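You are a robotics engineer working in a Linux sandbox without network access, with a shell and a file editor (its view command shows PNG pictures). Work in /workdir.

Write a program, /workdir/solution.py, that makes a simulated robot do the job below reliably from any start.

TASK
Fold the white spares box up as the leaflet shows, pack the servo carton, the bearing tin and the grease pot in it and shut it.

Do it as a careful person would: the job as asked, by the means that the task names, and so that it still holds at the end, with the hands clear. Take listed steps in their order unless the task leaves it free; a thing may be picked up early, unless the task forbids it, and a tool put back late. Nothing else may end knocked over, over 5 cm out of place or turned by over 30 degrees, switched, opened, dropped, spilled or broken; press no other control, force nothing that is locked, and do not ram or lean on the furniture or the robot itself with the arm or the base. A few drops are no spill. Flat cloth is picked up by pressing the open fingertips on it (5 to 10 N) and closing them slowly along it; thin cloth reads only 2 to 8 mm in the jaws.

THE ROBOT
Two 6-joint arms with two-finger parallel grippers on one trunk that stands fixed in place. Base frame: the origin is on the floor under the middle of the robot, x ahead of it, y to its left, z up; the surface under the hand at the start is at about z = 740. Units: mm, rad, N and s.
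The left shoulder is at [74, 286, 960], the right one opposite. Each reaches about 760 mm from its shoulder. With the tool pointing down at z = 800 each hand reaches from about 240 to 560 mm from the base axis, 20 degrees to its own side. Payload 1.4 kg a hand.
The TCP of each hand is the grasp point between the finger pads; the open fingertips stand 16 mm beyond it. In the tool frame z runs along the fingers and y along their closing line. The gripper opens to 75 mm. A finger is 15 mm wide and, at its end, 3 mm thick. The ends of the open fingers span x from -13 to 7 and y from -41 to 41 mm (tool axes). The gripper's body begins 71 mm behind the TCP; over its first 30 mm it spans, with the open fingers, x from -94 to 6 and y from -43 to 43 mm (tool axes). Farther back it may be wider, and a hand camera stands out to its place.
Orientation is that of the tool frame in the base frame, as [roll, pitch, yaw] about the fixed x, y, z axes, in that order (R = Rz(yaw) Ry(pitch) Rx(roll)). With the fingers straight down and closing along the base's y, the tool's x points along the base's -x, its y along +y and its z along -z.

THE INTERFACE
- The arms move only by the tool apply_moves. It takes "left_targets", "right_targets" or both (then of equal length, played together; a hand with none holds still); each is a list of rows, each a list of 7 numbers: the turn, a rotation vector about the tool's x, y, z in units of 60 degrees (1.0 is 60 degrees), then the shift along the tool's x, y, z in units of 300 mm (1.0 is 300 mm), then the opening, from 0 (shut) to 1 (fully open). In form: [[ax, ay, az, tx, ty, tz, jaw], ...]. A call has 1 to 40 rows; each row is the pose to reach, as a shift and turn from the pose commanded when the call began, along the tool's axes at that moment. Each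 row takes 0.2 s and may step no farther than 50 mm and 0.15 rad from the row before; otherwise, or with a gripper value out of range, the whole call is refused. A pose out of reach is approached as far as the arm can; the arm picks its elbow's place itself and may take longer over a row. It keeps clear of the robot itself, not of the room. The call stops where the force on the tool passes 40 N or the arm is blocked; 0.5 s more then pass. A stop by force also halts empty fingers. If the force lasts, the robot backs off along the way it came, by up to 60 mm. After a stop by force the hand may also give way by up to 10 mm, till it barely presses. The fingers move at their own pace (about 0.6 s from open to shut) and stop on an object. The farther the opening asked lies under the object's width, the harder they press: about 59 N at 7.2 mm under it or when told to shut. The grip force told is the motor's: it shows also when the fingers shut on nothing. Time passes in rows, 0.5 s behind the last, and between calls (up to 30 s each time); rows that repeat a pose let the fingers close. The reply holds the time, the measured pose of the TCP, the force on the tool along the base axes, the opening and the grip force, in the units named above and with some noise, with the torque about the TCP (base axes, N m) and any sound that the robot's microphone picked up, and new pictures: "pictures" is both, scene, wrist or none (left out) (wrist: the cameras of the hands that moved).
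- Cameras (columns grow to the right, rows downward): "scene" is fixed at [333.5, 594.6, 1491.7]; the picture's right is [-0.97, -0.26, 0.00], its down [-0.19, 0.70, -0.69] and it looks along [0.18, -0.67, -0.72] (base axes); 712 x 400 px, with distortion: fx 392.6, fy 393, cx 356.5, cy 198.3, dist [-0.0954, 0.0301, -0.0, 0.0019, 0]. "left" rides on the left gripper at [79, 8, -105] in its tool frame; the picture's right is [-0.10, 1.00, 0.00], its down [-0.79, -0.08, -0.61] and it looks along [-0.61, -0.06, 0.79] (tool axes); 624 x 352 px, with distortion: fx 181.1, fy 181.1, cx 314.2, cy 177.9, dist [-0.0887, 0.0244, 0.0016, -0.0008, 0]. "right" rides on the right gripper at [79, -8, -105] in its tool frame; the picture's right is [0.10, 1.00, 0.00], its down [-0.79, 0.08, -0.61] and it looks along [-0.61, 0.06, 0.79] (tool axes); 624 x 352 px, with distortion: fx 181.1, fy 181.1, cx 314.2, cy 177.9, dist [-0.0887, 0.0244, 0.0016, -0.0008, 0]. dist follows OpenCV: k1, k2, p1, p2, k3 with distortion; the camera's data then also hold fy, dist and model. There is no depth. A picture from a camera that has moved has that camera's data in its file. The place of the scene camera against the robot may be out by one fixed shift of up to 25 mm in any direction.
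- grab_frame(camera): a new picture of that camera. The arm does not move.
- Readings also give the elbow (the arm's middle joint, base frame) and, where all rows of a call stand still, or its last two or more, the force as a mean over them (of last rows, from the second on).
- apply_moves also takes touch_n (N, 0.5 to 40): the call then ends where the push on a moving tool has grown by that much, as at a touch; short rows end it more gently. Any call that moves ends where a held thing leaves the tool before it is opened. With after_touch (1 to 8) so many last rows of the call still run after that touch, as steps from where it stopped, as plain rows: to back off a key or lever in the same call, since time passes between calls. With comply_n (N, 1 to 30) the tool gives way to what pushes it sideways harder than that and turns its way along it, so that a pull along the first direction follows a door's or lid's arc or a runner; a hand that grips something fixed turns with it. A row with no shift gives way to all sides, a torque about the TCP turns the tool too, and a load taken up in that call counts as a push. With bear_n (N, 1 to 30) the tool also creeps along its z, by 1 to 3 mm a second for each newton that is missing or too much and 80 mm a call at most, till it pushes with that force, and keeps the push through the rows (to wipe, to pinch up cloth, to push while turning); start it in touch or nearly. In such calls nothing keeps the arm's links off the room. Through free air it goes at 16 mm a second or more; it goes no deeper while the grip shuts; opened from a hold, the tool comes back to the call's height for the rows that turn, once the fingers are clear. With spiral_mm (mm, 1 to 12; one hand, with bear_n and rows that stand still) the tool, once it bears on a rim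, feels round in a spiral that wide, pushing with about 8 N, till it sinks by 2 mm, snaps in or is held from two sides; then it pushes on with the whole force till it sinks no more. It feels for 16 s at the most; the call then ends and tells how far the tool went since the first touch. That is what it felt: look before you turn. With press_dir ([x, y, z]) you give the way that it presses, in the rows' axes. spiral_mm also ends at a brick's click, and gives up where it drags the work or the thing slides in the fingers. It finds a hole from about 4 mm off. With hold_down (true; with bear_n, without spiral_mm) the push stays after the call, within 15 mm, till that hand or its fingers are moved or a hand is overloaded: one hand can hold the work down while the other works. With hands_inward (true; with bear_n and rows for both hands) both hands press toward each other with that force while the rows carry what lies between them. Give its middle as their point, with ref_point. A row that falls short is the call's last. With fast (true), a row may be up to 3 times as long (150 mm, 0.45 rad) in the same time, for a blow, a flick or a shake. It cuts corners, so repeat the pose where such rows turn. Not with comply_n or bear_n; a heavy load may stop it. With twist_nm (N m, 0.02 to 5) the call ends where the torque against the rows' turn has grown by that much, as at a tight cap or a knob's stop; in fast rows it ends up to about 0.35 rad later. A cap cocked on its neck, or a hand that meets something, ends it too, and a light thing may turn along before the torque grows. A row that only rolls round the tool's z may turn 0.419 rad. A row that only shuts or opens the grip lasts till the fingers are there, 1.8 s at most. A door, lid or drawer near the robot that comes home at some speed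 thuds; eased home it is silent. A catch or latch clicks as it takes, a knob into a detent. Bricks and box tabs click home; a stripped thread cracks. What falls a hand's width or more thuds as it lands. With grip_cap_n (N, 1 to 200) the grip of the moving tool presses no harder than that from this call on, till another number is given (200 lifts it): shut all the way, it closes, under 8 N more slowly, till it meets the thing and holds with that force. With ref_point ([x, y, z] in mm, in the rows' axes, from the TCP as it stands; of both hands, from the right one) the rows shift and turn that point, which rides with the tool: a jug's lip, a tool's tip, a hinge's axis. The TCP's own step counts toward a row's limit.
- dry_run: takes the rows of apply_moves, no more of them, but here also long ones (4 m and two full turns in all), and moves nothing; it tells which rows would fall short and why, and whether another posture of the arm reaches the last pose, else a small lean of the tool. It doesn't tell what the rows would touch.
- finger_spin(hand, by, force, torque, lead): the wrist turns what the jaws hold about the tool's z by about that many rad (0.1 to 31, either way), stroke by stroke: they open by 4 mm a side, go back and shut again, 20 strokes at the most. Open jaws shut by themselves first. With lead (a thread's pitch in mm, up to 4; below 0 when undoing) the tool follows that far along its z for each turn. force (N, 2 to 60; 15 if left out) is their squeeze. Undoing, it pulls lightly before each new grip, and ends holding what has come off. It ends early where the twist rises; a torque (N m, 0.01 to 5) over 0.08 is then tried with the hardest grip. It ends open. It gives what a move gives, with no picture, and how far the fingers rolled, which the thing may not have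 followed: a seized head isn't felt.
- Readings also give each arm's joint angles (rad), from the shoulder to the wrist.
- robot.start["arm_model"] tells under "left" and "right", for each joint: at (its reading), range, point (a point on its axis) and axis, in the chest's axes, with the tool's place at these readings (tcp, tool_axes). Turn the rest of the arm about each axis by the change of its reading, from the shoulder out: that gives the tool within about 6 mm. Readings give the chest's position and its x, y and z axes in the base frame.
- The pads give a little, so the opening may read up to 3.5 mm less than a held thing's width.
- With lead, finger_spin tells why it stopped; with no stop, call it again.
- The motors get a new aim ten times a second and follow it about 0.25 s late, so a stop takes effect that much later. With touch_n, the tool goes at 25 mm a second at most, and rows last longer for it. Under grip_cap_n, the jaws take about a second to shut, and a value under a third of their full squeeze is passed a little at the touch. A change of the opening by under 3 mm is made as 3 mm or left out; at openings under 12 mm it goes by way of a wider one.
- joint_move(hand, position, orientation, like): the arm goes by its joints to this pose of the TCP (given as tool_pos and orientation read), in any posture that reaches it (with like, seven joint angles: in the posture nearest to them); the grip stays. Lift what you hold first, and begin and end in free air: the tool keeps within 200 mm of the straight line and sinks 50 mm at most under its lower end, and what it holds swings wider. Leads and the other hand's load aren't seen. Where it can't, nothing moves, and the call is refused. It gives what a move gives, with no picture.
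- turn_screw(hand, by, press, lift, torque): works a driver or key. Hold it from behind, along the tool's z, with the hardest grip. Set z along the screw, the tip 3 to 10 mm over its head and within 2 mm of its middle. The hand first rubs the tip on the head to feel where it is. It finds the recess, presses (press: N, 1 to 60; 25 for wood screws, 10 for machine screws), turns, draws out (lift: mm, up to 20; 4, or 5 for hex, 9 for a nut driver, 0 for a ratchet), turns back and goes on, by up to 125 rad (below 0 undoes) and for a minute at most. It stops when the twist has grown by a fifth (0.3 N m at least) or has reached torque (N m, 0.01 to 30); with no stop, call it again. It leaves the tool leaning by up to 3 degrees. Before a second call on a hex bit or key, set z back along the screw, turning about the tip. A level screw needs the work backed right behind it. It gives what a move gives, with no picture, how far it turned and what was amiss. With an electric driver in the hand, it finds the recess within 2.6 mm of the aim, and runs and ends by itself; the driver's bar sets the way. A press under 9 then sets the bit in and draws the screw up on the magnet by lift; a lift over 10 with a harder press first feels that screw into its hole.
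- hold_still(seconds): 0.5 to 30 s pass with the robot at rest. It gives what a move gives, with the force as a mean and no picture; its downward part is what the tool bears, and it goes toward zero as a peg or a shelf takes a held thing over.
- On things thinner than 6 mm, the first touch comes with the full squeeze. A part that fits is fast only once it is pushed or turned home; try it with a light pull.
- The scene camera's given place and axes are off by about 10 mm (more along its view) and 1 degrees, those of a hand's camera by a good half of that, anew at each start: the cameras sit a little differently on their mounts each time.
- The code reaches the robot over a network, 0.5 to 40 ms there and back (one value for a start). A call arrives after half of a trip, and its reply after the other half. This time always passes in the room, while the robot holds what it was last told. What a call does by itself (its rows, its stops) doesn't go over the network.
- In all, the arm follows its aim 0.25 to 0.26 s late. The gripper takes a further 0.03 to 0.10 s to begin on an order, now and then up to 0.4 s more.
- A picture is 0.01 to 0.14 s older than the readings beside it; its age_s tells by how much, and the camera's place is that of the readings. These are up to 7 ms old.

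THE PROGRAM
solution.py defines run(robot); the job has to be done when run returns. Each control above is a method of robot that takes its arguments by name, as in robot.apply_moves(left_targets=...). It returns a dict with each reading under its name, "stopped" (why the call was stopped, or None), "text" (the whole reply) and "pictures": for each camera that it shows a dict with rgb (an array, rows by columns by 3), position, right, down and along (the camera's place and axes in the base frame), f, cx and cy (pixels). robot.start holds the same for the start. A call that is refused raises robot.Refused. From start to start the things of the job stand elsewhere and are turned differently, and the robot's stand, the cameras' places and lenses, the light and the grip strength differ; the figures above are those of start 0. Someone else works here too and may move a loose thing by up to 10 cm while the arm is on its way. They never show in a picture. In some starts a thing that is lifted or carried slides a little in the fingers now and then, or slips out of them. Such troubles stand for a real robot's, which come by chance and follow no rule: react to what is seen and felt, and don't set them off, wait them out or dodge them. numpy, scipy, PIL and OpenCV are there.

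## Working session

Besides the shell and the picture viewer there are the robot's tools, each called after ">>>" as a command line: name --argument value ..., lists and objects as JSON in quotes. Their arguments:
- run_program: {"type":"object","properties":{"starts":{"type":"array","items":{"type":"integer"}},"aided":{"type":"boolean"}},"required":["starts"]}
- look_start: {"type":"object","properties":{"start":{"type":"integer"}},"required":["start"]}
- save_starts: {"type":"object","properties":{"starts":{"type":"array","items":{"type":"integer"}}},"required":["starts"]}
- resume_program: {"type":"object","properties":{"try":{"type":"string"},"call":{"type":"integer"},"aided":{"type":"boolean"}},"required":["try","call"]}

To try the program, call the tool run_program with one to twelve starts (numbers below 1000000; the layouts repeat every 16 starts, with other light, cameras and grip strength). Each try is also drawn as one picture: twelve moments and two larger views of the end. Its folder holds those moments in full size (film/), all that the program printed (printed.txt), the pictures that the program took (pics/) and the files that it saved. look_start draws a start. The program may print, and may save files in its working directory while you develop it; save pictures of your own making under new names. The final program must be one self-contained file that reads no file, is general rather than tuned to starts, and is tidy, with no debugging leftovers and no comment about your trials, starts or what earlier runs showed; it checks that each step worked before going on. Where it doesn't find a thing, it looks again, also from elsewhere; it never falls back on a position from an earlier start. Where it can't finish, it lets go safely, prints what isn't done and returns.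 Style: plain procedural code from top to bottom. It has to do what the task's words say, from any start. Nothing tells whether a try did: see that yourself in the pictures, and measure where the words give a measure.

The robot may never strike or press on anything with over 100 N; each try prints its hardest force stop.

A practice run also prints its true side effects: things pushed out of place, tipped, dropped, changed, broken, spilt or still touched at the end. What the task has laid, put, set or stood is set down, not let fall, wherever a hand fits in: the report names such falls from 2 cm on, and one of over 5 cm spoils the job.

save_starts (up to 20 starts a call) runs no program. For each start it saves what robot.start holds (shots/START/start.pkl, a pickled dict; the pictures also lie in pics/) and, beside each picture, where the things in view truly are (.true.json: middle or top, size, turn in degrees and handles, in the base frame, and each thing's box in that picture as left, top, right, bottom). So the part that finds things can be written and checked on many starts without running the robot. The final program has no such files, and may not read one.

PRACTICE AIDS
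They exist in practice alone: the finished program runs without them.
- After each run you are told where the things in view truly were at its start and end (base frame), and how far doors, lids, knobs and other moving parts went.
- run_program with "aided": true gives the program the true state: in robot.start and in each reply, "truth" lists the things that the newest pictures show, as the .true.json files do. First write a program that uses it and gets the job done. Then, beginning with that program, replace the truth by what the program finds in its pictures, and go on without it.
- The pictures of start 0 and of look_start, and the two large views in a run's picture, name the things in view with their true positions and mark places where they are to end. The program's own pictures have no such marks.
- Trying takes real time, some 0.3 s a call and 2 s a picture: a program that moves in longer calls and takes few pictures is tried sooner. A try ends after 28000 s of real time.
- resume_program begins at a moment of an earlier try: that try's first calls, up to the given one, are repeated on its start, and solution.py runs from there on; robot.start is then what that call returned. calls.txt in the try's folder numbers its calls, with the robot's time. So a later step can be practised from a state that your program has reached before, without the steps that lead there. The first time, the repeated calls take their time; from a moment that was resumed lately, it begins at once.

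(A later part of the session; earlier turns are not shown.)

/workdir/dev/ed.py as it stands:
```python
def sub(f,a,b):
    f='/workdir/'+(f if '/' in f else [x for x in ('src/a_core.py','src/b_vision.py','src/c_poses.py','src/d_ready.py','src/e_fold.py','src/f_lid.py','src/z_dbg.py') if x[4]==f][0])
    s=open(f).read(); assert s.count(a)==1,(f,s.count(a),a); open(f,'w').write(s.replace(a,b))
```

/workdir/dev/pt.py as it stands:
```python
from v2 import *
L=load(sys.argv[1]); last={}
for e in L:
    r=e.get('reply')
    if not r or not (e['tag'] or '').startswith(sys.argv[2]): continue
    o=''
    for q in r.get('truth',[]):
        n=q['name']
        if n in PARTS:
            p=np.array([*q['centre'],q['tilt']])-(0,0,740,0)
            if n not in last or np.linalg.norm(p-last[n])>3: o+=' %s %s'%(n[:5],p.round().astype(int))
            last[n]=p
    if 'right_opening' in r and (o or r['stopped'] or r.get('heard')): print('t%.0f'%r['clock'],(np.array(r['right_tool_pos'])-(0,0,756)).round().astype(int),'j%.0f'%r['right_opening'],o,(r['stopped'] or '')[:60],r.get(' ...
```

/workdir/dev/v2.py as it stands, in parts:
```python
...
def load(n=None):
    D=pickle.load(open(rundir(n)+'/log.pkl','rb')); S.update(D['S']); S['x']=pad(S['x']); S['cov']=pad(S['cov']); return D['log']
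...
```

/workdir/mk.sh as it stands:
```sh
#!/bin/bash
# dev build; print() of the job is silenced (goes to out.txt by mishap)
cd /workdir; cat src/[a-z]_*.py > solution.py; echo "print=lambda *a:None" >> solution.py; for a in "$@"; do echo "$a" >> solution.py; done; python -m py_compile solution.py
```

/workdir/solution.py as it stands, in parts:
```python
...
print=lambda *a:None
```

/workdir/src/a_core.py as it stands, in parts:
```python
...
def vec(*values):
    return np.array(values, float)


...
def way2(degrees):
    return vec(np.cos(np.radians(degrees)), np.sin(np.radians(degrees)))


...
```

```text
truly, at the start (base frame, mm): white spares box middle [337.0, 188.0, 741.0], turned -174.0 degrees; servo carton middle [273.0, -190.0, 750.0], turned -175.0 degrees; white spares box inside top [337.0, 186.0, 743.0], turned -174.0 degrees; bearing tin middle [467.0, -204.0, 749.0], turned 70.0 degrees; grease pot middle [190.0, -85.0, 750.0], turned 11.0 degrees; white spares box lid flap middle [369.0, -94.0, 741.0], turned to 0.0 degrees (shut 90.0, open 0.0); white spares box lid middle [358.0, -5.0, 741.0], turned to 0.0 degrees (shut 90.0, open 0.0); white spares box right lid wing middle [253.0, -20.0, 741.0], turned to 0.0 degrees (shut 90.0, open 0.0); white spares box front wall middle [325.0, 287.0, 741.0], turned to -0.0 degrees (shut 90.0, open 0.0); white spares box wall top middle [322.0, 316.0, 741.0], turned to -0.0 degrees (shut 90.0, open 0.0); white spares box left side middle [453.0, 201.0, 741.0], turned to 0.0 degrees (shut 90.0, open 0.0); white spares box back wall middle [348.0, 89.0, 741.0], turned to -0.0 degrees (shut 90.0, open 0.0); white spares box left lid wing middle [464.0, 4.0, 741.0], turned to 0.0 degrees (shut 90.0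, open 0.0); white spares box right side middle [220.0, 175.0, 741.0], turned to 0.0 degrees (shut 90.0, open 0.0); white spares box inner wall middle [319.0, 344.0, 741.0], turned to -0.0 degrees (shut 90.0, open 0.0); white spares box left front ear middle [442.0, 301.0, 741.0], turned to -0.0 degrees (shut 90.0, open 0.0)
truly, at the end (base frame, mm): white spares box left side middle [443.0, 101.0, 767.0], turned to 89.8 degrees (shut 90.0, open 0.0); white spares box right side middle [442.0, -83.0, 767.0], turned to 89.8 degrees (shut 90.0, open 0.0); white spares box wall top middle [371.0, 9.0, 793.0], turned to 81.4 degrees (shut 90.0, open 0.0); white spares box front wall middle [368.0, 9.0, 767.0], turned to 89.5 degrees (shut 90.0, open 0.0); white spares box inner wall middle [375.0, 9.0, 768.0], turned to 97.7 degrees (shut 90.0, open 0.0); white spares box lid middle [447.0, 9.0, 789.0], turned to 92.5 degrees (shut 90.0, open 0.0); leaflet middle [629.0, 114.0, 873.0], turned -90.0 degrees; taped cardboard box middle [710.0, -320.0, 800.0], turned -94.0 degrees; white spares box back wall middle [516.0, 9.0, 767.0], turned to 90.6 degrees (shut 90.0, open 0.0)
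truly, parts that move: white spares box lid flap turns from 90 (shut) to 0 (open) degrees: 0 at the start, 0 to 167.7 on the way, 99.7 at the end; white spares box lid turns from 90 (shut) to 0 (open) degrees: 0 at the start, -0.2 to 92.5 on the way, 92.5 at the end; white spares box right lid wing turns from 90 (shut) to 0 (open) degrees: 0 at the start, -0.1 to 90.5 on the way, 87.9 at the end; white spares box front wall turns from 90 (shut) to 0 (open) degrees: -0 at the start, -0.3 to 91.2 on the way, 89.5 at the end; white spares box wall top turns from 90 (shut) to 0 (open) degrees: -0 at the start, -0.1 to 98.1 on the way, 81.4 at the end; white spares box left side turns from 90 (shut) to 0 (open) degrees: 0 at the start, 0 to 138.5 on the way, 89.8 at the end; white spares box back wall turns from 90 (shut) to 0 (open) degrees: -0 at the start, -0.1 to 90.6 on the way, 90.6 at the end; white spares box left lid wing turns from 90 (shut) to 0 (open) degrees: 0 at the start, 0 to 92.3 on the way, 87.9 at the end

start 52: the program ran to its end; ended at 1139 s after 713 calls; force stops 0; side effects: none; picture: runs/071_start52/film.png
truly, at the start (base frame, mm): white spares box middle [416.0, 1.0, 741.0], turned -23.0 degrees; servo carton middle [466.0, -213.0, 750.0], turned 54.0 degrees; white spares box inside top [417.0, 2.0, 743.0], turned -23.0 degrees; bearing tin middle [552.0, -212.0, 749.0], turned 73.0 degrees; grease pot middle [347.0, -228.0, 750.0], turned -85.0 degrees; white spares box left side middle [309.0, 47.0, 741.0], turned to 0.0 degrees (shut 90.0, open 0.0); white spares box left front ear middle [269.0, -45.0, 741.0], turned to -0.0 degrees (shut 90.0, open 0.0); white spares box inner wall middle [354.0, -143.0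, 741.0], turned to -0.0 degrees (shut 90.0, open 0.0); white spares box left back ear middle [348.0, 138.0, 741.0], turned to 0.0 degrees (shut 90.0, open 0.0); white spares box front wall middle [377.0, -91.0, 741.0], turned to -0.0 degrees (shut 90.0, open 0.0); white spares box wall top middle [365.0, -117.0, 741.0], turned to -0.0 degrees (shut 90.0, open 0.0); white spares box back wall middle [456.0, 92.0, 741.0], turned to -0.0 degrees (shut 90.0, open 0.0); white spares box right front ear middle [484.0, -137.0, 741.0], turned to -0.0 degrees (shut 90.0, open 0.0); white spares box left lid wing middle [397.0, 224.0, 741.0], turned to 0.0 degrees (shut 90.0, open 0.0); white spares box right side middle [524.0, -46.0, 741.0], turned to 0.0 degrees (shut 90.0, open 0.0); white spares box lid middle [493.0, 179.0, 741.0], turned to 0.0 degrees (shut 90.0, open 0.0)
truly, at the end (base frame, mm): white spares box middle [436.0, -6.0, 741.0], turned -92.0 degrees; white spares box right side middle [434.0, -97.0, 767.0], turned to 89.8 degrees (shut 90.0, open 0.0); white spares box left side middle [439.0, 86.0, 767.0], turned to 89.8 degrees (shut 90.0, open 0.0); white spares box wall top middle [365.0, -4.0, 793.0], turned to 82.7 degrees (shut 90.0, open 0.0); white spares box front wall middle [362.0, -3.0, 767.0], turned to 89.5 degrees (shut 90.0, open 0.0); white spares box inner wall middle [369.0, -4.0, 768.0], turned to 96.4 degrees (shut 90.0, open 0.0); white spares box lid middle [441.0, -6.0, 788.0], turned to 92.7 degrees (shut 90.0, open 0.0); white spares box back wall middle [510.0, -8.0, 767.0], turned to 90.6 degrees (shut 90.0, open 0.0)
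truly, parts that move: white spares box left side turns from 90 (shut) to 0 (open) degrees: 0 at the start, 0 to 140.2 on the way, 89.8 at the end; white spares box left front ear turns from 90 (shut) to 0 (open) degrees: -0 at the start, -11.5 to 148 on the way, 89.6 at the end; white spares box inner wall turns from 90 (shut) to 0 (open) degrees: -0 at the start, -0 to 108.6 on the way, 96.4 at the end; white spares box left back ear turns from 90 (shut) to 0 (open) degrees: 0 at the start, -11.5 to 172 on the way, 94.3 at the end; white spares box front wall turns from 90 (shut) to 0 (open) degrees: -0 at the start, -0.2 to 90.5 on the way, 89.5 at the end; white spares box wall top turns from 90 (shut) to 0 (open) degrees: -0 at the start, -0.1 to 97.3 on the way, 82.7 at the end; white spares box back wall turns from 90 (shut) to 0 (open) degrees: -0 at the start, -0.1 to 90.6 on the way, 90.6 at the end; white spares box right front ear turns from 90 (shut) to 0 (open) degrees: -0 at the start, -10 to 153.3 on the way, 89.6 at the end

start 53: the program ran to its end; ended at 1033 s after 640 calls; force stops 0; side effects: none; picture: runs/071_start53/film.png
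truly, at the start (base frame, mm): white spares box middle [463.0, -22.0, 741.0], turned 15.0 degrees; servo carton middle [343.0, -262.0, 750.0], turned -127.0 degrees; white spares box inside top [463.0, -21.0, 743.0], turned 15.0 degrees; bearing tin middle [455.0, -310.0, 749.0], turned 76.0 degrees; grease pot middle [309.0, -180.0, 750.0], turned -172.0 degrees; white spares box left front ear middle [376.0, -149.0, 741.0], turned to -0.0 degrees (shut 90.0, open 0.0); white spares box left back ear middle [325.0, 44.0, 741.0], turned to 0.0 degrees (shut 90.0, open 0.0); white spares box left lid wing middle [310.0, 141.0, 741.0], turned to 0.0 degrees (shut 90.0, open 0.0); white spares box left side middle [350.0, -52.0, 741.0], turned to 0.0 degrees (shut 90.0, open 0.0); white spares box inner wall middle [504.0, -174.0, 741.0], turned to -0.0 degrees (shut 90.0, open 0.0); white spares box wall top middle [496.0, -147.0, 741.0], turned to -0.0 degrees (shut 90.0, open 0.0); white spares box front wall middle [489.0, -119.0, 741.0], turned to -0.0 degrees (shut 90.0, open 0.0); white spares box back wall middle [437.0, 74.0, 741.0], turned to -0.0 degrees (shut 90.0, open 0.0); white spares box lid middle [413.0, 165.0, 741.0], turned to 0.0 degrees (shut 90.0, open 0.0); white spares box lid flap middle [390.0, 252.0, 741.0], turned to 0.0 degrees (shut 90.0, open 0.0); white spares box right front ear middle [602.0, -89.0, 741.0], turned to -0.0 degrees (shut 90.0, open 0.0)
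truly, at the end (base frame, mm): white spares box middle [428.0, 6.0, 741.0], turned -89.0 degrees; white spares box right side middle [429.0, -86.0, 767.0], turned to 90.0 degrees (shut 90.0, open 0.0); white spares box left side middle [427.0, 97.0, 767.0], turned to 90.0 degrees (shut 90.0, open 0.0); white spares box left front ear middle [356.0, 67.0, 767.0], turned to 89.6 degrees (shut 90.0, open 0.0); white spares box right front ear middle [358.0, -57.0, 767.0], turned to 89.6 degrees (shut 90.0, open 0.0); white spares box wall top middle [357.0, 5.0, 793.0], turned to 79.7 degrees (shut 90.0, open 0.0); white spares box front wall middle [354.0, 5.0, 767.0], turned to 89.5 degrees (shut 90.0, open 0.0); white spares box inner wall middle [361.0, 5.0, 769.0], turned to 99.4 degrees (shut 90.0, open 0.0); white spares box lid flap middle [370.0, 5.0, 764.0], turned to 102.6 degrees (shut 90.0, open 0.0); white spares box lid middle [433.0, 6.0, 789.0], turned to 92.6 degrees (shut 90.0, open 0.0); white spares box back wall middle [502.0, 7.0, 767.0], turned to 90.7 degrees (shut 90.0, open 0.0)
truly, parts that move: white spares box left front ear turns from 90 (shut) to 0 (open) degrees: -0 at the start, -10.4 to 148.2 on the way, 89.6 at the end; white spares box left back ear turns from 90 (shut) to 0 (open) degrees: 0 at the start, -10.4 to 172 on the way, 97.5 at the end; white spares box left lid wing turns from 90 (shut) to 0 (open) degrees: 0 at the start, 0 to 92.2 on the way, 88 at the end; white spares box left side turns from 90 (shut) to 0 (open) degrees: 0 at the start, 0 to 139.6 on the way, 90 at the end; white spares box inner wall turns from 90 (shut) to 0 (open) degrees: -0 at the start, -0 to 109.2 on the way, 99.4 at the end; white spares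 box wall top turns from 90 (shut) to 0 (open) degrees: -0 at the start, -0.1 to 92.4 on the way, 79.7 at the end; white spares box front wall turns from 90 (shut) to 0 (open) degrees: -0 at the start, -0.3 to 90.5 on the way, 89.5 at the end; white spares box back wall turns from 90 (shut) to 0 (open) degrees: -0 at the start, -0.1 to 90.7 on the way, 90.7 at the end

start 54: the program ran to its end; ended at 1013 s after 617 calls; force stops 0; side effects: none; picture: runs/071_start54/film.png
truly, at the start (base frame, mm): white spares box middle [469.0, 227.0, 741.0], turned 27.0 degrees; servo carton middle [378.0, -34.0, 750.0], turned 97.0 degrees; white spares box inside top [469.0, 229.0, 743.0], turned 27.0 degrees; bearing tin middle [579.0, -124.0, 749.0], turned -90.0 degrees; grease pot middle [514.0, -204.0, 750.0], turned -162.0 degrees; white spares box left side middle [365.0, 175.0, 741.0], turned to 0.0 degrees (shut 90.0, open 0.0); white spares box left back ear middle [320.0, 264.0, 741.0], turned to 0.0 degrees (shut 90.0, open 0.0); white spares box left front ear middle [410.0, 85.0, 741.0], turned to -0.0 degrees (shut 90.0, open 0.0); white spares box left lid wing middle [286.0, 356.0, 741.0], turned to 0.0 degrees (shut 90.0, open 0.0); white spares box back wall middle [425.0, 316.0, 741.0], turned to -0.0 degrees (shut 90.0, open 0.0); white spares box front wall middle [514.0, 138.0, 741.0], turned to -0.0 degrees (shut 90.0, open 0.0); white spares box wall top middle [527.0, 112.0, 741.0], turned to -0.0 degrees (shut 90.0, open 0.0); white spares box inner wall middle [540.0, 87.0, 741.0], turned to -0.0 degrees (shut 90.0, open 0.0); white spares box lid middle [382.0, 401.0, 741.0], turned to 0.0 degrees (shut 90.0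, open 0.0); white spares box right side middle [574.0, 280.0, 741.0], turned to 0.0 degrees (shut 90.0, open 0.0); white spares box right back ear middle [529.0, 368.0, 741.0], turned to 0.0 degrees (shut 90.0, open 0.0)
truly, at the end (base frame, mm): white spares box middle [430.0, -1.0, 741.0], turned -90.0 degrees; white spares box left side middle [429.0, 91.0, 767.0], turned to 89.8 degrees (shut 90.0, open 0.0); white spares box right side middle [430.0, -92.0, 767.0], turned to 89.8 degrees (shut 90.0, open 0.0); white spares box left lid wing middle [432.0, 87.0, 769.0], turned to 87.9 degrees (shut 90.0, open 0.0); white spares box right lid wing middle [433.0, -88.0, 769.0], turned to 87.9 degrees (shut 90.0, open 0.0); white spares box wall top middle [359.0, -1.0, 793.0], turned to 80.9 degrees (shut 90.0, open 0.0); white spares box front wall middle [355.0, -1.0, 767.0], turned to 89.5 degrees (shut 90.0, open 0.0); white spares box inner wall middle [363.0, -1.0, 768.0], turned to 98.2 degrees (shut 90.0, open 0.0); white spares box lid flap middle [371.0, -1.0, 764.0], turned to 101.4 degrees (shut 90.0, open 0.0); white spares box lid middle [434.0, -1.0, 789.0], turned to 92.6 degrees (shut 90.0, open 0.0); white spares box back wall middle [504.0, 0.0, 767.0], turned to 90.5 degrees (shut 90.0, open 0.0)
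truly, parts that move: white spares box left side turns from 90 (shut) to 0 (open) degrees: 0 at the start, 0 to 138.5 on the way, 89.8 at the end; white spares box left back ear turns from 90 (shut) to 0 (open) degrees: 0 at the start, -8 to 172 on the way, 93.7 at the end; white spares box left front ear turns from 90 (shut) to 0 (open) degrees: -0 at the start, -8 to 144.5 on the way, 89.6 at the end; white spares box left lid wing turns from 90 (shut) to 0 (open) degrees: 0 at the start, -0.3 to 87.9 on the way, 87.9 at the end; white spares box back wall turns from 90 (shut) to 0 (open) degrees: -0 at the start, -0.1 to 90.5 on the way, 90.5 at the end; white spares box front wall turns from 90 (shut) to 0 (open) degrees: -0 at the start, -0.3 to 90.5 on the way, 89.5 at the end; white spares box wall top turns from 90 (shut) to 0 (open) degrees: -0 at the start, -0.1 to 94.2 on the way, 80.9 at the end; white spares box inner wall turns from 90 (shut) to 0 (open) degrees: -0 at the start, -0 to 108 on the way, 98.2 at the end

start 55: the program ran to its end; ended at 1133 s after 704 calls; force stops 0; side effects: none; picture: runs/071_start55/film.png
truly, at the start (base frame, mm): white spares box middle [290.0, 185.0, 741.0], turned -12.0 degrees; servo carton middle [476.0, -71.0, 750.0], turned 76.0 degrees; white spares box inside top [291.0, 187.0, 743.0], turned -12.0 degrees; bearing tin middle [482.0, -259.0, 749.0], turned 123.0 degrees; grease pot middle [361.0, -94.0, 750.0], turned -64.0 degrees; white spares box right side middle [405.0, 160.0, 741.0], turned to 0.0 degrees (shut 90.0, open 0.0); white spares box back wall middle [311.0, 283.0, 741.0], turned to -0.0 degrees (shut 90.0, open 0.0); white spares box right back ear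 middle [425.0, 258.0, 741.0], turned to 0.0 degrees (shut 90.0, open 0.0); white spares box front wall middle [269.0, 88.0, 741.0], turned to -0.0 degrees (shut 90.0, open 0.0); white spares box right front ear middle [384.0, 63.0, 741.0], turned to -0.0 degrees (shut 90.0, open 0.0); white spares box wall top middle [263.0, 59.0, 741.0], turned to -0.0 degrees (shut 90.0, open 0.0); white spares box left side middle [176.0, 210.0, 741.0], turned to -0.0 degrees (shut 90.0, open 0.0); white spares box inner wall middle [257.0, 32.0, 741.0], turned to -0.0 degrees (shut 90.0, open 0.0); white spares box lid middle [331.0, 375.0, 741.0], turned to 0.0 degrees (shut 90.0, open 0.0); white spares box right lid wing middle [436.0, 356.0, 741.0], turned to 0.0 degrees (shut 90.0, open 0.0); white spares box left back ear middle [197.0, 307.0, 741.0], turned to 0.0 degrees (shut 90.0, open 0.0)
truly, at the end (base frame, mm): white spares box middle [451.0, -2.0, 741.0], turned -91.0 degrees; white spares box inside top [452.0, -2.0, 743.0], turned -91.0 degrees; white spares box right side middle [449.0, -94.0, 767.0], turned to 89.6 degrees (shut 90.0, open 0.0); white spares box right lid wing middle [452.0, -90.0, 769.0], turned to 87.9 degrees (shut 90.0, open 0.0); white spares box left side middle [452.0, 90.0, 767.0], turned to 89.6 degrees (shut 90.0, open 0.0); white spares box left lid wing middle [455.0, 86.0, 769.0], turned to 87.9 degrees (shut 90.0, open 0.0); white spares box wall top middle [380.0, -1.0, 793.0], turned to 82.3 degrees (shut 90.0, open 0.0); white spares box front wall middle [376.0, -1.0, 767.0], turned to 89.5 degrees (shut 90.0, open 0.0); white spares box inner wall middle [383.0, -1.0, 768.0], turned to 96.8 degrees (shut 90.0, open 0.0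); white spares box lid middle [455.0, -2.0, 789.0], turned to 92.8 degrees (shut 90.0, open 0.0); white spares box back wall middle [525.0, -3.0, 767.0], turned to 90.5 degrees (shut 90.0, open 0.0); taped cardboard box middle [760.0, -320.0, 800.0], turned -94.0 degrees; leaflet middle [720.0, 109.0, 873.0], turned -86.0 degrees
truly, parts that move: white spares box right side turns from 90 (shut) to 0 (open) degrees: 0 at the start, 0 to 138.3 on the way, 89.6 at the end; white spares box back wall turns from 90 (shut) to 0 (open) degrees: -0 at the start, -0.1 to 90.5 on the way, 90.5 at the end; white spares box right back ear turns from 90 (shut) to 0 (open) degrees: 0 at the start, -7.7 to 172 on the way, 90.5 at the end; white spares box front wall turns from 90 (shut) to 0 (open) degrees: -0 at the start, -0.3 to 90.5 on the way, 89.5 at the end; white spares box right front ear turns from 90 (shut) to 0 (open) degrees: -0 at the start, -7.7 to 147.2 on the way, 89.6 at the end; white spares box wall top turns from 90 (shut) to 0 (open) degrees: -0 at the start, -0.1 to 98.1 on the way, 82.3 at the end; white spares box left side turns from 90 (shut) to 0 (open) degrees: -0 at the start, -0 to 138 on the way, 89.6 at the end; white spares box inner wall turns from 90 (shut) to 0 (open) degrees: -0 at the start, -0 to 108 on the way, 96.8 at the end

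start 56: the program ran to its end; ended at 1063 s after 661 calls; force stops 0; side effects: none; picture: runs/071_start56/film.png
truly, at the start (base frame, mm): white spares box middle [400.0, 97.0, 741.0], turned 35.0 degrees; servo carton middle [304.0, -236.0, 750.0], turned -103.0 degrees; white spares box inside top [399.0, 98.0, 743.0], turned 35.0 degrees; bearing tin middle [241.0, -132.0, 749.0], turned -80.0 degrees; grease pot middle [447.0, -189.0, 750.0], turned 170.0 degrees; white spares box left side middle [304.0, 30.0, 741.0], turned to 0.0 degrees (shut 90.0, open 0.0); white spares box left back ear middle [247.0, 112.0, 741.0], turned to 0.0 degrees (shut 90.0, open 0.0); white spares box left front ear middle [361.0, -52.0, 741.0], turned to -0.0 degrees (shut 90.0, open 0.0); white spares box back wall middle [343.0, 179.0, 741.0], turned to -0.0 degrees (shut 90.0, open 0.0); white spares box left lid wing middle [200.0, 198.0, 741.0], turned to 0.0 degrees (shut 90.0, open 0.0); white spares box front wall middle [457.0, 15.0, 741.0], turned to -0.0 degrees (shut 90.0, open 0.0); white spares box wall top middle [473.0, -9.0, 741.0], turned to -0.0 degrees (shut 90.0, open 0.0); white spares box lid middle [289.0, 256.0, 741.0], turned to -0.0 degrees (shut 90.0, open 0.0); white spares box inner wall middle [489.0, -32.0, 741.0], turned to -0.0 degrees (shut 90.0, open 0.0); white spares box right side middle [496.0, 163.0, 741.0], turned to -0.0 degrees (shut 90.0, open 0.0); white spares box right back ear middle [440.0, 245.0, 741.0], turned to 0.0 degrees (shut 90.0, open 0.0)
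truly, at the end (base frame, mm): white spares box right side middle [452.0, -112.0, 767.0], turned to 89.9 degrees (shut 90.0, open 0.0); white spares box left side middle [468.0, 70.0, 767.0], turned to 89.9 degrees (shut 90.0, open 0.0); white spares box wall top middle [389.0, -14.0, 793.0], turned to 82.1 degrees (shut 90.0, open 0.0); white spares box inner wall middle [393.0, -15.0, 768.0], turned to 97.0 degrees (shut 90.0, open 0.0); white spares box front wall middle [386.0, -14.0, 767.0], turned to 89.5 degrees (shut 90.0, open 0.0); white spares box lid middle [465.0, -21.0, 789.0], turned to 92.6 degrees (shut 90.0, open 0.0); white spares box back wall middle [534.0, -28.0, 767.0], turned to 90.6 degrees (shut 90.0, open 0.0); leaflet middle [738.0, 145.0, 873.0], turned -89.0 degrees
truly, parts that move: white spares box left side turns from 90 (shut) to 0 (open) degrees: 0 at the start, 0 to 138.6 on the way, 89.9 at the end; white spares box left back ear turns from 90 (shut) to 0 (open) degrees: 0 at the start, -8.2 to 172 on the way, 96 at the end; white spares box left front ear turns from 90 (shut) to 0 (open) degrees: -0 at the start, -8.2 to 149.3 on the way, 89.6 at the end; white spares box back wall turns from 90 (shut) to 0 (open) degrees: -0 at the start, -0.1 to 90.6 on the way, 90.6 at the end; white spares box left lid wing turns from 90 (shut) to 0 (open) degrees: 0 at the start, -0.3 to 90.6 on the way, 88 at the end; white spares box front wall turns from 90 (shut) to 0 (open) degrees: -0 at the start, -0.2 to 91.3 on the way, 89.5 at the end; white spares box wall top turns from 90 (shut) to 0 (open) degrees: -0 at the start, -0.1 to 97 on the way, 82.1 at the end; white spares box lid turns from 90 (shut) to 0 (open) degrees: -0 at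 the start, -0.4 to 92.6 on the way, 92.6 at the end

start 57: the program ran to its end; ended at 1088 s after 680 calls; force stops 0; side effects: none; picture: runs/071_start57/film.png
truly, at the start (base frame, mm): white spares box middle [446.0, 177.0, 741.0], turned -11.0 degrees; servo carton middle [516.0, -150.0, 750.0], turned 79.0 degrees; white spares box inside top [447.0, 179.0, 743.0], turned -11.0 degrees; bearing tin middle [404.0, -118.0, 749.0], turned -38.0 degrees; grease pot middle [314.0, -112.0, 750.0], turned -77.0 degrees; white spares box left side middle [331.0, 201.0, 741.0], turned to 0.0 degrees (shut 90.0, open 0.0); white spares box left front ear middle [312.0, 102.0, 741.0], turned to -0.0 degrees (shut 90.0, open 0.0); white spares box left back ear middle [351.0, 298.0, 741.0], turned to 0.0 degrees (shut 90.0, open 0.0); white spares box front wall middle [427.0, 80.0, 741.0], turned to -0.0 degrees (shut 90.0, open 0.0); white spares box back wall middle [466.0, 275.0, 741.0], turned to -0.0 degrees (shut 90.0, open 0.0); white spares box wall top middle [421.0, 51.0, 741.0], turned to -0.0 degrees (shut 90.0, open 0.0); white spares box inner wall middle [415.0, 23.0, 741.0], turned to -0.0 degrees (shut 90.0, open 0.0); white spares box left lid wing middle [381.0, 392.0, 741.0], turned to 0.0 degrees (shut 90.0, open 0.0); white spares box right side middle [561.0, 154.0, 741.0], turned to 0.0 degrees (shut 90.0, open 0.0); white spares box lid middle [485.0, 368.0, 741.0], turned to 0.0 degrees (shut 90.0, open 0.0); white spares box right front ear middle [541.0, 56.0, 741.0], turned to -0.0 degrees (shut 90.0, open 0.0)
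truly, at the end (base frame, mm): white spares box middle [440.0, -5.0, 741.0], turned -93.0 degrees; white spares box right side middle [435.0, -97.0, 767.0], turned to 90.1 degrees (shut 90.0, open 0.0); white spares box left side middle [445.0, 86.0, 767.0], turned to 90.1 degrees (shut 90.0, open 0.0); white spares box wall top middle [369.0, -1.0, 793.0], turned to 81.4 degrees (shut 90.0, open 0.0); white spares box front wall middle [366.0, -1.0, 767.0], turned to 89.5 degrees (shut 90.0, open 0.0); white spares box inner wall middle [373.0, -2.0, 768.0], turned to 97.7 degrees (shut 90.0, open 0.0); white spares box lid flap middle [382.0, -2.0, 764.0], turned to 102.9 degrees (shut 90.0, open 0.0); white spares box lid middle [445.0, -6.0, 789.0], turned to 92.6 degrees (shut 90.0, open 0.0); white spares box back wall middle [514.0, -9.0, 767.0], turned to 90.7 degrees (shut 90.0, open 0.0); leaflet middle [724.0, 125.0, 873.0], turned -93.0 degrees
truly, parts that move: white spares box left side turns from 90 (shut) to 0 (open) degrees: 0 at the start, 0 to 139.1 on the way, 90.1 at the end; white spares box left front ear turns from 90 (shut) to 0 (open) degrees: -0 at the start, -9.3 to 147.4 on the way, 89.6 at the end; white spares box left back ear turns from 90 (shut) to 0 (open) degrees: 0 at the start, -9.3 to 172 on the way, 98.6 at the end; white spares box front wall turns from 90 (shut) to 0 (open) degrees: -0 at the start, -0.3 to 90.5 on the way, 89.5 at the end; white spares box back wall turns from 90 (shut) to 0 (open) degrees: -0 at the start, -0.1 to 90.8 on the way, 90.7 at the end; white spares box wall top turns from 90 (shut) to 0 (open) degrees: -0 at the start, -0.1 to 96.1 on the way, 81.4 at the end; white spares box inner wall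 turns from 90 (shut) to 0 (open) degrees: -0 at the start, -0 to 107.5 on the way, 97.7 at the end; white spares box left lid wing turns from 90 (shut) to 0 (open) degrees: 0 at the start, -0.2 to 90.7 on the way, 88 at the end

start 58: the program ran to its end; ended at 1012 s after 627 calls; force stops 0; side effects: none; picture: runs/071_start58/film.png
truly, at the start (base frame, mm): white spares box middle [320.0, 136.0, 741.0], turned 31.0 degrees; servo carton middle [342.0, -252.0, 750.0], turned -135.0 degrees; white spares box inside top [320.0, 138.0, 743.0], turned 31.0 degrees; bearing tin middle [257.0, -127.0, 749.0], turned -80.0 degrees; grease pot middle [465.0, -140.0, 750.0], turned -166.0 degrees; white spares box left side middle [220.0, 76.0, 741.0], turned to 0.0 degrees (shut 90.0, open 0.0); white spares box left front ear middle [272.0, -10.0, 741.0], turned to -0.0 degrees (shut 90.0, open 0.0); white spares box front wall middle [372.0, 51.0, 741.0], turned to -0.0 degrees (shut 90.0, open 0.0); white spares box left back ear middle [169.0, 160.0, 741.0], turned to 0.0 degrees (shut 90.0, open 0.0); white spares box wall top middle [387.0, 27.0, 741.0], turned to -0.0 degrees (shut 90.0, open 0.0); white spares box back wall middle [269.0, 222.0, 741.0], turned to -0.0 degrees (shut 90.0, open 0.0); white spares box inner wall middle [402.0, 2.0, 741.0], turned to -0.0 degrees (shut 90.0, open 0.0); white spares box right side middle [421.0, 197.0, 741.0], turned to -0.0 degrees (shut 90.0, open 0.0); white spares box right front ear middle [472.0, 112.0, 741.0], turned to -0.0 degrees (shut 90.0, open 0.0); white spares box left lid wing middle [127.0, 250.0, 741.0], turned to 0.0 degrees (shut 90.0, open 0.0); white spares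 box lid middle [219.0, 302.0, 741.0], turned to -0.0 degrees (shut 90.0, open 0.0)
truly, at the end (base frame, mm): white spares box middle [437.0, -16.0, 741.0], turned -93.0 degrees; white spares box right side middle [432.0, -107.0, 767.0], turned to 90.1 degrees (shut 90.0, open 0.0); white spares box left side middle [441.0, 75.0, 767.0], turned to 90.1 degrees (shut 90.0, open 0.0); white spares box wall top middle [366.0, -13.0, 793.0], turned to 82.0 degrees (shut 90.0, open 0.0); white spares box inner wall middle [370.0, -13.0, 768.0], turned to 97.1 degrees (shut 90.0, open 0.0); white spares box front wall middle [362.0, -12.0, 767.0], turned to 89.5 degrees (shut 90.0, open 0.0); white spares box lid flap middle [378.0, -13.0, 764.0], turned to 102.2 degrees (shut 90.0, open 0.0); white spares box lid middle [441.0, -16.0, 789.0], turned to 92.5 degrees (shut 90.0, open 0.0); leaflet middle [687.0, 205.0, 873.0], turned -96.0 degrees; white spares box back wall middle [510.0, -20.0, 767.0], turned to 90.7 degrees (shut 90.0, open 0.0)
truly, parts that move: white spares box left side turns from 90 (shut) to 0 (open) degrees: 0 at the start, 0 to 139 on the way, 90.1 at the end; white spares box left front ear turns from 90 (shut) to 0 (open) degrees: -0 at the start, -9 to 148.9 on the way, 89.6 at the end; white spares box front wall turns from 90 (shut) to 0 (open) degrees: -0 at the start, -0.2 to 90.5 on the way, 89.5 at the end; white spares box left back ear turns from 90 (shut) to 0 (open) degrees: 0 at the start, -9 to 172 on the way, 99.3 at the end; white spares box wall top turns from 90 (shut) to 0 (open) degrees: -0 at the start, -0.1 to 97.4 on the way, 82 at the end; white spares box back wall turns from 90 (shut) to 0 (open) degrees: -0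 at the start, -0.1 to 90.7 on the way, 90.7 at the end; white spares box inner wall turns from 90 (shut) to 0 (open) degrees: -0 at the start, -0 to 109.5 on the way, 97.1 at the end; white spares box right side turns from 90 (shut) to 0 (open) degrees: -0 at the start, -0 to 139.4 on the way, 90.1 at the end

start 62: the program ran to its end; ended at 1101 s after 687 calls; force stops 0; side effects: none; picture: runs/071_start62/film.png
truly, at the start (base frame, mm): white spares box middle [424.0, 61.0, 741.0], turned 8.0 degrees; servo carton middle [335.0, -195.0, 750.0], turned 60.0 degrees; white spares box inside top [424.0, 63.0, 743.0], turned 8.0 degrees; bearing tin middle [350.0, -319.0, 749.0], turned 143.0 degrees; grease pot middle [445.0, -208.0, 750.0], turned 8.0 degrees; white spares box left side middle [308.0, 45.0, 741.0], turned to 0.0 degrees (shut 90.0, open 0.0); white spares box left front ear middle [322.0, -54.0, 741.0], turned to -0.0 degrees (shut 90.0, open 0.0); white spares box left back ear middle [295.0, 143.0, 741.0], turned to 0.0 degrees (shut 90.0, open 0.0); white spares box front wall middle [438.0, -38.0, 741.0], turned to -0.0 degrees (shut 90.0, open 0.0); white spares box back wall middle [410.0, 160.0, 741.0], turned to -0.0 degrees (shut 90.0, open 0.0); white spares box wall top middle [442.0, -66.0, 741.0], turned to -0.0 degrees (shut 90.0, open 0.0); white spares box left lid wing middle [291.0, 242.0, 741.0], turned to 0.0 degrees (shut 90.0, open 0.0); white spares box inner wall middle [446.0, -94.0, 741.0], turned to -0.0 degrees (shut 90.0, open 0.0); white spares box lid middle [397.0, 253.0, 741.0], turned to 0.0 degrees (shut 90.0, open 0.0); white spares box right side middle [540.0, 77.0, 741.0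], turned to 0.0 degrees (shut 90.0, open 0.0); white spares box right front ear middle [554.0, -22.0, 741.0], turned to -0.0 degrees (shut 90.0, open 0.0)
truly, at the end (base frame, mm): white spares box middle [434.0, -26.0, 741.0], turned -96.0 degrees; white spares box right side middle [426.0, -117.0, 767.0], turned to 89.9 degrees (shut 90.0, open 0.0); white spares box left side middle [443.0, 65.0, 767.0], turned to 89.9 degrees (shut 90.0, open 0.0); white spares box wall top middle [364.0, -19.0, 793.0], turned to 82.1 degrees (shut 90.0, open 0.0); white spares box inner wall middle [368.0, -19.0, 768.0], turned to 97.0 degrees (shut 90.0, open 0.0); white spares box front wall middle [360.0, -19.0, 767.0], turned to 89.5 degrees (shut 90.0, open 0.0); white spares box lid flap middle [376.0, -20.0, 764.0], turned to 101.6 degrees (shut 90.0, open 0.0); white spares box lid middle [439.0, -26.0, 789.0], turned to 92.6 degrees (shut 90.0, open 0.0); white spares box back wall middle [508.0, -33.0, 767.0], turned to 90.6 degrees (shut 90.0, open 0.0)
truly, parts that move: white spares box left side turns from 90 (shut) to 0 (open) degrees: 0 at the start, 0 to 140.3 on the way, 89.9 at the end; white spares box left front ear turns from 90 (shut) to 0 (open) degrees: -0 at the start, -11.7 to 147.4 on the way, 89.6 at the end; white spares box left back ear turns from 90 (shut) to 0 (open) degrees: 0 at the start, -11.7 to 172 on the way, 95.6 at the end; white spares box front wall turns from 90 (shut) to 0 (open) degrees: -0 at the start, -0.2 to 91.1 on the way, 89.5 at the end; white spares box back wall turns from 90 (shut) to 0 (open) degrees: -0 at the start, -0.2 to 90.7 on the way, 90.6 at the end; white spares box wall top turns from 90 (shut) to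 0 (open) degrees: -0 at the start, -0.1 to 101.9 on the way, 82.1 at the end; white spares box left lid wing turns from 90 (shut) to 0 (open) degrees: 0 at the start, 0 to 91.6 on the way, 88 at the end; white spares box inner wall turns from 90 (shut) to 0 (open) degrees: -0 at the start, -0.8 to 109.6 on the way, 97 at the end
```

```bash
cd /workdir; ./s.py 71
```

```text
== start48 read foldsidewall13 slidboxback foldsidewall-12 liftedgefron2 foldears1 foldears-1 raisfron creatopfron rollfronlock3 presbackears slidbox raisbackwall layliddown foldflap2 raislid turnbox2 packpart shutlid2 minmatch 0.49 END wall 1838 clock 1031 B=90 BE+=99 flap=97 F=89 I=96 lid=92 T=82 W+=88
== start49 read foldsidewall12 foldsidewall-13 slidboxback liftedgefron2 foldears1 foldears-1 raisfron creatopfron rollfronlock2 presbackears slidbox raisbackwall layliddown foldflap2 raislid turnbox2 packpart shutlid2 minmatch 0.46 END wall 1840 clock 1042 B=90 BE+=99 flap=103 F=89 I=97 lid=92 T=82 W+=88
== start50 read foldsidewall13 slidboxback foldsidewall-12 liftedgefron3 foldears1 foldears-1 raisfron creatopfron rollfronlock2 presbackears slidbox raisbackwall layliddown foldflap2 raislid turnbox2 packpart shutlid2 minmatch 0.49 END wall 1959 clock 1047 B=90 BE+=98 flap=103 F=89 I=96 lid=92 T=82 W+=88
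== start51 read {T:fingers did not get servo carton put_aside, 1363, carry_part, 1321 } foldsidewall13 slidboxback foldsidewall-12 liftedgefron2 foldears1 foldears-1 raisfron creatopfron rollfronlock2 presbackears slidbox raisbackwall layliddown {t721 531/1074 err -2,-1,1 lid+13 B-6 VIS! } foldflap3 {t741 590/1066 err -1,-2,1 flap-6 lid+12 B-8 VIS! ; t760 573/1066 err -1,-1,1 flap-7 lid+12 B-7 VIS! } raislid3 turnbox2 packpart shutlid2 minmatch 0.47 END wall 2019 clock 1107 B=85 BE+=94 flap=99 F=89 I=97 lid=92 T=81 W+=87
== start52 read foldsidewall13 slidboxback foldsidewall-12 liftedgefron2 foldears1 foldears-1 raisfron {t493 492/932 err 0,0,1 S-+10 FE++13 VIS! } creatopfron {t522 543/969 err 1,-1,1 S-+11 FE++13 VIS! } rollfronlock presbackears slidbox raisbackwall2 layliddown {t754 559/1072 err 0,0,1 B-9 lid+18 VIS! } foldflap3 {t773 639/1081 err 0,2,1 B-10 lid+15 flap-9 VIS! ; t793 637/1081 err 0,1,1 B-10 lid+14 flap-9 VIS! ; t832 682/1211 err 0,0,0 B-9 lid+12 VIS! } raislid2 turnbox2 packpart2 {T:row 5 right hand: held thing left toolpack, 1404, carry_part, 1327 } shutlid2 minmatch 0.52 END wall 2084 clock 1139 B=90 BE+=94 flap=103 F=89 I=96 lid=92 T=82 W+=88
== start53 read foldsidewall12 slidboxback foldsidewall-12 liftedgefron2 foldears1 foldears-1 raisfron creatopfron rollfronlock2 presbackears slidbox raisbackwall layliddown foldflap3 raislid turnbox2 packpart shutlid2 minmatch 0.55 END wall 1845 clock 1032 B=90 BE+=97 flap=102 F=89 I=99 lid=92 T=79 W+=88
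== start54 read foldsidewall12 slidboxback foldsidewall-12 liftedgefron2 foldears1 foldears-1 raisfron creatopfron rollfronlock2 presbackears slidbox raisbackwall layliddown foldflap2 raislid turnbox2 packpart shutlid2 minmatch 0.52 END wall 1816 clock 1012 B=90 BE+=93 flap=101 F=89 I=98 lid=92 T=80 W+=87
== start55 read foldsidewall13 slidboxback foldsidewall-12 liftedgefron2 foldears1 foldears-1 raisfron creatopfron2 rollfronlock3 presbackears slidbox raisbackwall layliddown foldflap2 raislid turnbox2 packpart2 {T:row 6 right hand: held thing left toolpack, 1404, carry_part, 1327 } shutlid2 minmatch 0.48 END wall 1998 clock 1133 B=90 BE+=90 flap=102 F=89 I=96 lid=92 T=82 W+=87
== start56 read foldsidewall13 {T:row 10 left hand: arm was blocked hand on something outsidefold_side, 1493, nip, 1431 } slidboxback foldsidewall-12 liftedgefron2 foldears1 foldears-1 raisfron creatopfron rollfronlock3 presbackears slidbox raisbackwall layliddown foldflap2 raislid turnbox2 packpart shutlid2 minmatch 0.50 END wall 1877 clock 1062 B=90 BE+=96 flap=102 F=89 I=97 lid=92 T=82 W+=88
== start57 read {T:fingers did not get servo carton put_aside, 1363, carry_part, 1321 } foldsidewall13 slidboxback foldsidewall-12 liftedgefron2 foldears1 foldears-1 raisfron creatopfron rollfronlock2 presbackears slidbox raisbackwall layliddown foldflap2 raislid turnbox2 packpart shutlid2 minmatch 0.49 END wall 1900 clock 1088 B=90 BE+=98 flap=102 F=89 I=97 lid=92 T=81 W+=88
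== start58 read foldsidewall13 slidboxback foldsidewall-12 liftedgefron2 foldears1 foldears-1 raisfron creatopfron rollfronlock2 presbackears slidbox raisbackwall layliddown foldflap2 raislid turnbox2 packpart shutlid2 minmatch 0.54 END wall 1863 clock 1011 B=90 BE+=99 flap=102 F=89 I=97 lid=92 T=82 W+=88
== start62 read foldsidewall12 slidboxback foldsidewall-12 liftedgefron foldears1 foldears-1 raisfron creatopfron rollfronlock3 {DESYNC right} presbackears slidbox raisbackwall2 layliddown2 {t728 517/1000 err -1,0,0 B+22 lid+22 VIS! ; t753 555/1073 err -1,0,0 B-7 lid+23 VIS! } foldflap3 {t772 612/1075 err 0,1,0 B-11 lid+20 flap-24 VIS! ; t792 620/1078 err -1,2,1 B-13 lid+20 flap-14 VIS! ; t831 628/1212 err 0,-1,1 B-12 lid+19 flap-4 VIS! } raislid2 turnbox2 packpart shutlid2 minmatch 0.47 END wall 2056 clock 1100 B=90 BE+=95 flap=101 F=89 I=97 lid=92 T=82 W+=88
```

```bash
cd /workdir/dev; for s in 48 49 50 51 52 53 54 55 56 57 58 62; do echo -n "$s: "; python ser.py 071_start$s "raise the back" 4 10 B lid | cut -d' ' -f4,5,6 | sed 's/^[0-9]*,//; s/?//g' | tr '\n' ';'; echo; done; python pt.py 71 "shut" 2>&1 | tail -20 | cut -c1-200
```

```text
48: -80,-3,9 B0 lid-0;-80,-3,9 B0 lid-0;-82,-3,0 B0 lid7;-82,-3,0 B0 lid14;-82,-3,0 B0 lid10;-82,-3,0 B0 lid10;-82,-3,0 B0 lid18;-82,-3,0 B39 lid18;-79,-3,0 B38 lid18;-79,-3,0 B38 lid18;
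49: -54,1,9 B-0 lid-0;-54,1,9 B-0 lid-0;-56,1,0 B-0 lid7;-56,1,0 B-0 lid18;-56,1,0 B-0 lid14;-56,1,0 B-0 lid14;-56,1,0 B-0 lid14;-56,1,0 B-0 lid18;-56,1,0 B-0 lid19;-56,1,0 B40 lid19;
50: -66,-1,9 B0 lid-0;-66,-1,9 B0 lid-0;-68,-1,0 B0 lid7;-68,-1,0 B0 lid14;-68,-1,0 B0 lid11;-68,-1,0 B0 lid10;-68,-1,0 B0 lid10;-68,-1,0 B0 lid18;-68,-1,0 B0 lid20;-68,-1,0 B41 lid20;
51: 57,179,9 B-0 lid-0;59,180,8 B-0 lid-0;60,180,0 B-0 lid7;60,180,0 B-0 lid29;60,180,0 B-0 lid46;60,180,0 B-0 lid52;60,180,0 B-0 lid50;60,180,0 B-0 lid50;60,180,0 B-0 lid50;60,180,0 B28 lid50;
52: -67,0,9 B-0 lid-0;-67,0,9 B-0 lid-0;-69,-1,0 B-0 lid6;-69,-1,0 B-0 lid34;-69,-1,0 B-0 lid50;-69,-1,0 B-0 lid51;-69,-1,0 B-0 lid51;-69,-1,0 B-0 lid51;-69,-1,0 B-0 lid51;-69,-1,0 B27 lid51;
53: -62,0,10 B-0 lid-0;-62,0,10 B-0 lid-0;-63,0,0 B-0 lid7;-63,0,0 B-0 lid32;-63,0,0 B-0 lid48;-63,0,0 B-0 lid46;-63,0,0 B-0 lid46;-63,0,0 B-0 lid46;-63,0,0 B-0 lid46;-63,0,0 B29 lid46;
54: -61,1,9 B0 lid-0;-61,1,9 B0 lid-0;-62,1,0 B0 lid7;-62,1,0 B0 lid21;-62,1,0 B0 lid18;-62,1,0 B0 lid17;-62,1,0 B0 lid20;-62,1,0 B37 lid20;-62,1,0 B37 lid20;-62,1,0 B37 lid20;
55: -61,0,9 B-0 lid-0;-61,0,9 B-0 lid-0;-62,0,0 B-0 lid7;-62,-1,0 B-0 lid24;-62,-1,0 B-0 lid24;-62,-1,0 B-0 lid23;-62,-1,0 B-0 lid22;-62,-1,0 B-0 lid22;-62,-1,0 B36 lid22;-58,-1,0 B35 lid22;
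56: -68,-1,9 B-0 lid-0;-69,-1,9 B-0 lid-0;-70,-1,0 B-0 lid6;-70,-1,0 B-0 lid18;-70,-1,0 B-0 lid15;-70,-1,0 B-0 lid14;-70,-1,0 B-0 lid14;-70,-1,0 B-0 lid14;-70,-1,0 B-0 lid19;-70,-1,0 B40 lid19;
57: -67,0,9 B-0 lid-0;-67,0,9 B-0 lid-0;-69,-1,0 B-0 lid6;-69,-1,0 B-0 lid23;-69,-1,0 B-0 lid30;-69,-1,0 B-0 lid29;-69,-1,0 B-0 lid28;-69,-1,0 B-0 lid28;-69,-1,0 B34 lid28;-67,-1,0 B33 lid28;
58: -70,-1,10 B-0 lid-0;-70,-1,10 B-0 lid-0;-73,-1,0 B-0 lid6;-73,-2,0 B-0 lid24;-73,-2,0 B-0 lid21;-73,-2,0 B-0 lid20;-73,-2,0 B-0 lid19;-73,-2,0 B36 lid19;-71,-2,0 B35 lid19;-71,-2,0 B34 lid19;
62: -80,-3,9 B0 lid-0;-81,-3,9 B0 lid-0;-83,-4,0 B0 lid6;-83,-4,0 B0 lid32;-83,-4,0 B0 lid48;-83,-4,0 B0 lid51;-83,-4,0 B0 lid51;-83,-4,0 B0 lid51;-83,-4,0 B0 lid52;-83,-4,0 B27 lid52;
t926 [290 -69  79] j45  servo [376 -49  13   0] beari [382  34  12   0] greas [338  -7  13   0]  
t945 [361 -70  18] j9  servo [447 -50  13   0] beari [452  34  12   0] greas [409  -7  13   0]  
t959 [441 -89 139] j2  beari [450  30  12   0] greas [408 -13  13   0]  
t970 [ 379 -122   46] j60  servo [445 -52  13   0]  
```

```bash
cd /workdir/dev; cat > /tmp/e1.py <<'E'
from ed import sub
sub('f','''        lever = 112 + np.interp(degrees, (45, 85), (flap, 0))
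        y, z = vec(74.1, 1.5) + 51 * way2(back) + lever * way2(degrees) + 3 * vec(s, -c)
''','''        y, z = vec(74.1, 1.5) + 51 * way2(back) + (112 + flap) * way2(degrees) + 3 * vec(s, -c)
''')
E
PYTHONPATH=. python /tmp/e1.py; cd ..; ./mk.sh; cd dev; timeout 500 python dry2.py 1 700 250 2>&1 | grep -i "raise1\|raise2" | cut -c1-200; timeout 500 python dry2.py -1 700 250 2>&1 | grep -i "raise1\|raise2" | cut -c1-200; cd ..; grep -n -B3 -A4 "blocked" runs/071_start56/out.txt | cut -c1-200; python - <<'E'
import pickle
L=pickle.load(open('runs/071_start56/log.pkl','rb'))['log']
for e in L:
    r=e.get('reply') or {}
    if r.get('stopped') and 'blocked' in r['stopped']: print(r['stopped'][:400], r['left_tool_pos'], r['left_orientation'], r['left_force'], r['left_elbow'])
E
```

```text
raise1       25s 
raise1/obs    2s 
raise2       27s 
raise2/obs    2s 
raise1       25s 
raise1/obs    2s 
raise2       27s 
raise2/obs    2s 
38-  up w52.5 | box=395,27,19,0 S+=26
39-OBS t169 595/627 err -1,2,1  | box=394,26,19,0 S+=15
40-  shut w65.0 in-15.6 F2,-2,19 | box=395,27,19,0
41:!! stopped stopped in row 10 (left hand): the arm was blocked (hand on something outside); the comman
42:TROUBLE a move ended early: stopped in row 10 (left hand): the arm was blocked (hand on something outside); the comman [('fold_side', 1493), ('nip', 1431)] | box=390,25,19,0 S+=50
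43-OBS t198 593/625 err -1,2,1  | box=391,25,18,0 S+=28
44-  touch 49,8 off 2.8 | box=392,29,18,0 S+=32
45-  aim 43 m97 l0.0 got 39 39,17 | box=391,28,19,0 S+=43
46-  aim 57 m95 l0.4 got 53 31,25 | S+=55
stopped in row 10 (left hand): the arm was blocked (hand on something outside); the commanded pose is now the measured one [478.6, 53.2, 778.5] [2.539, 0.263, 1.873] [2.1, -1.6, 1.9] [215.0, 168.0, 1149.0]
```

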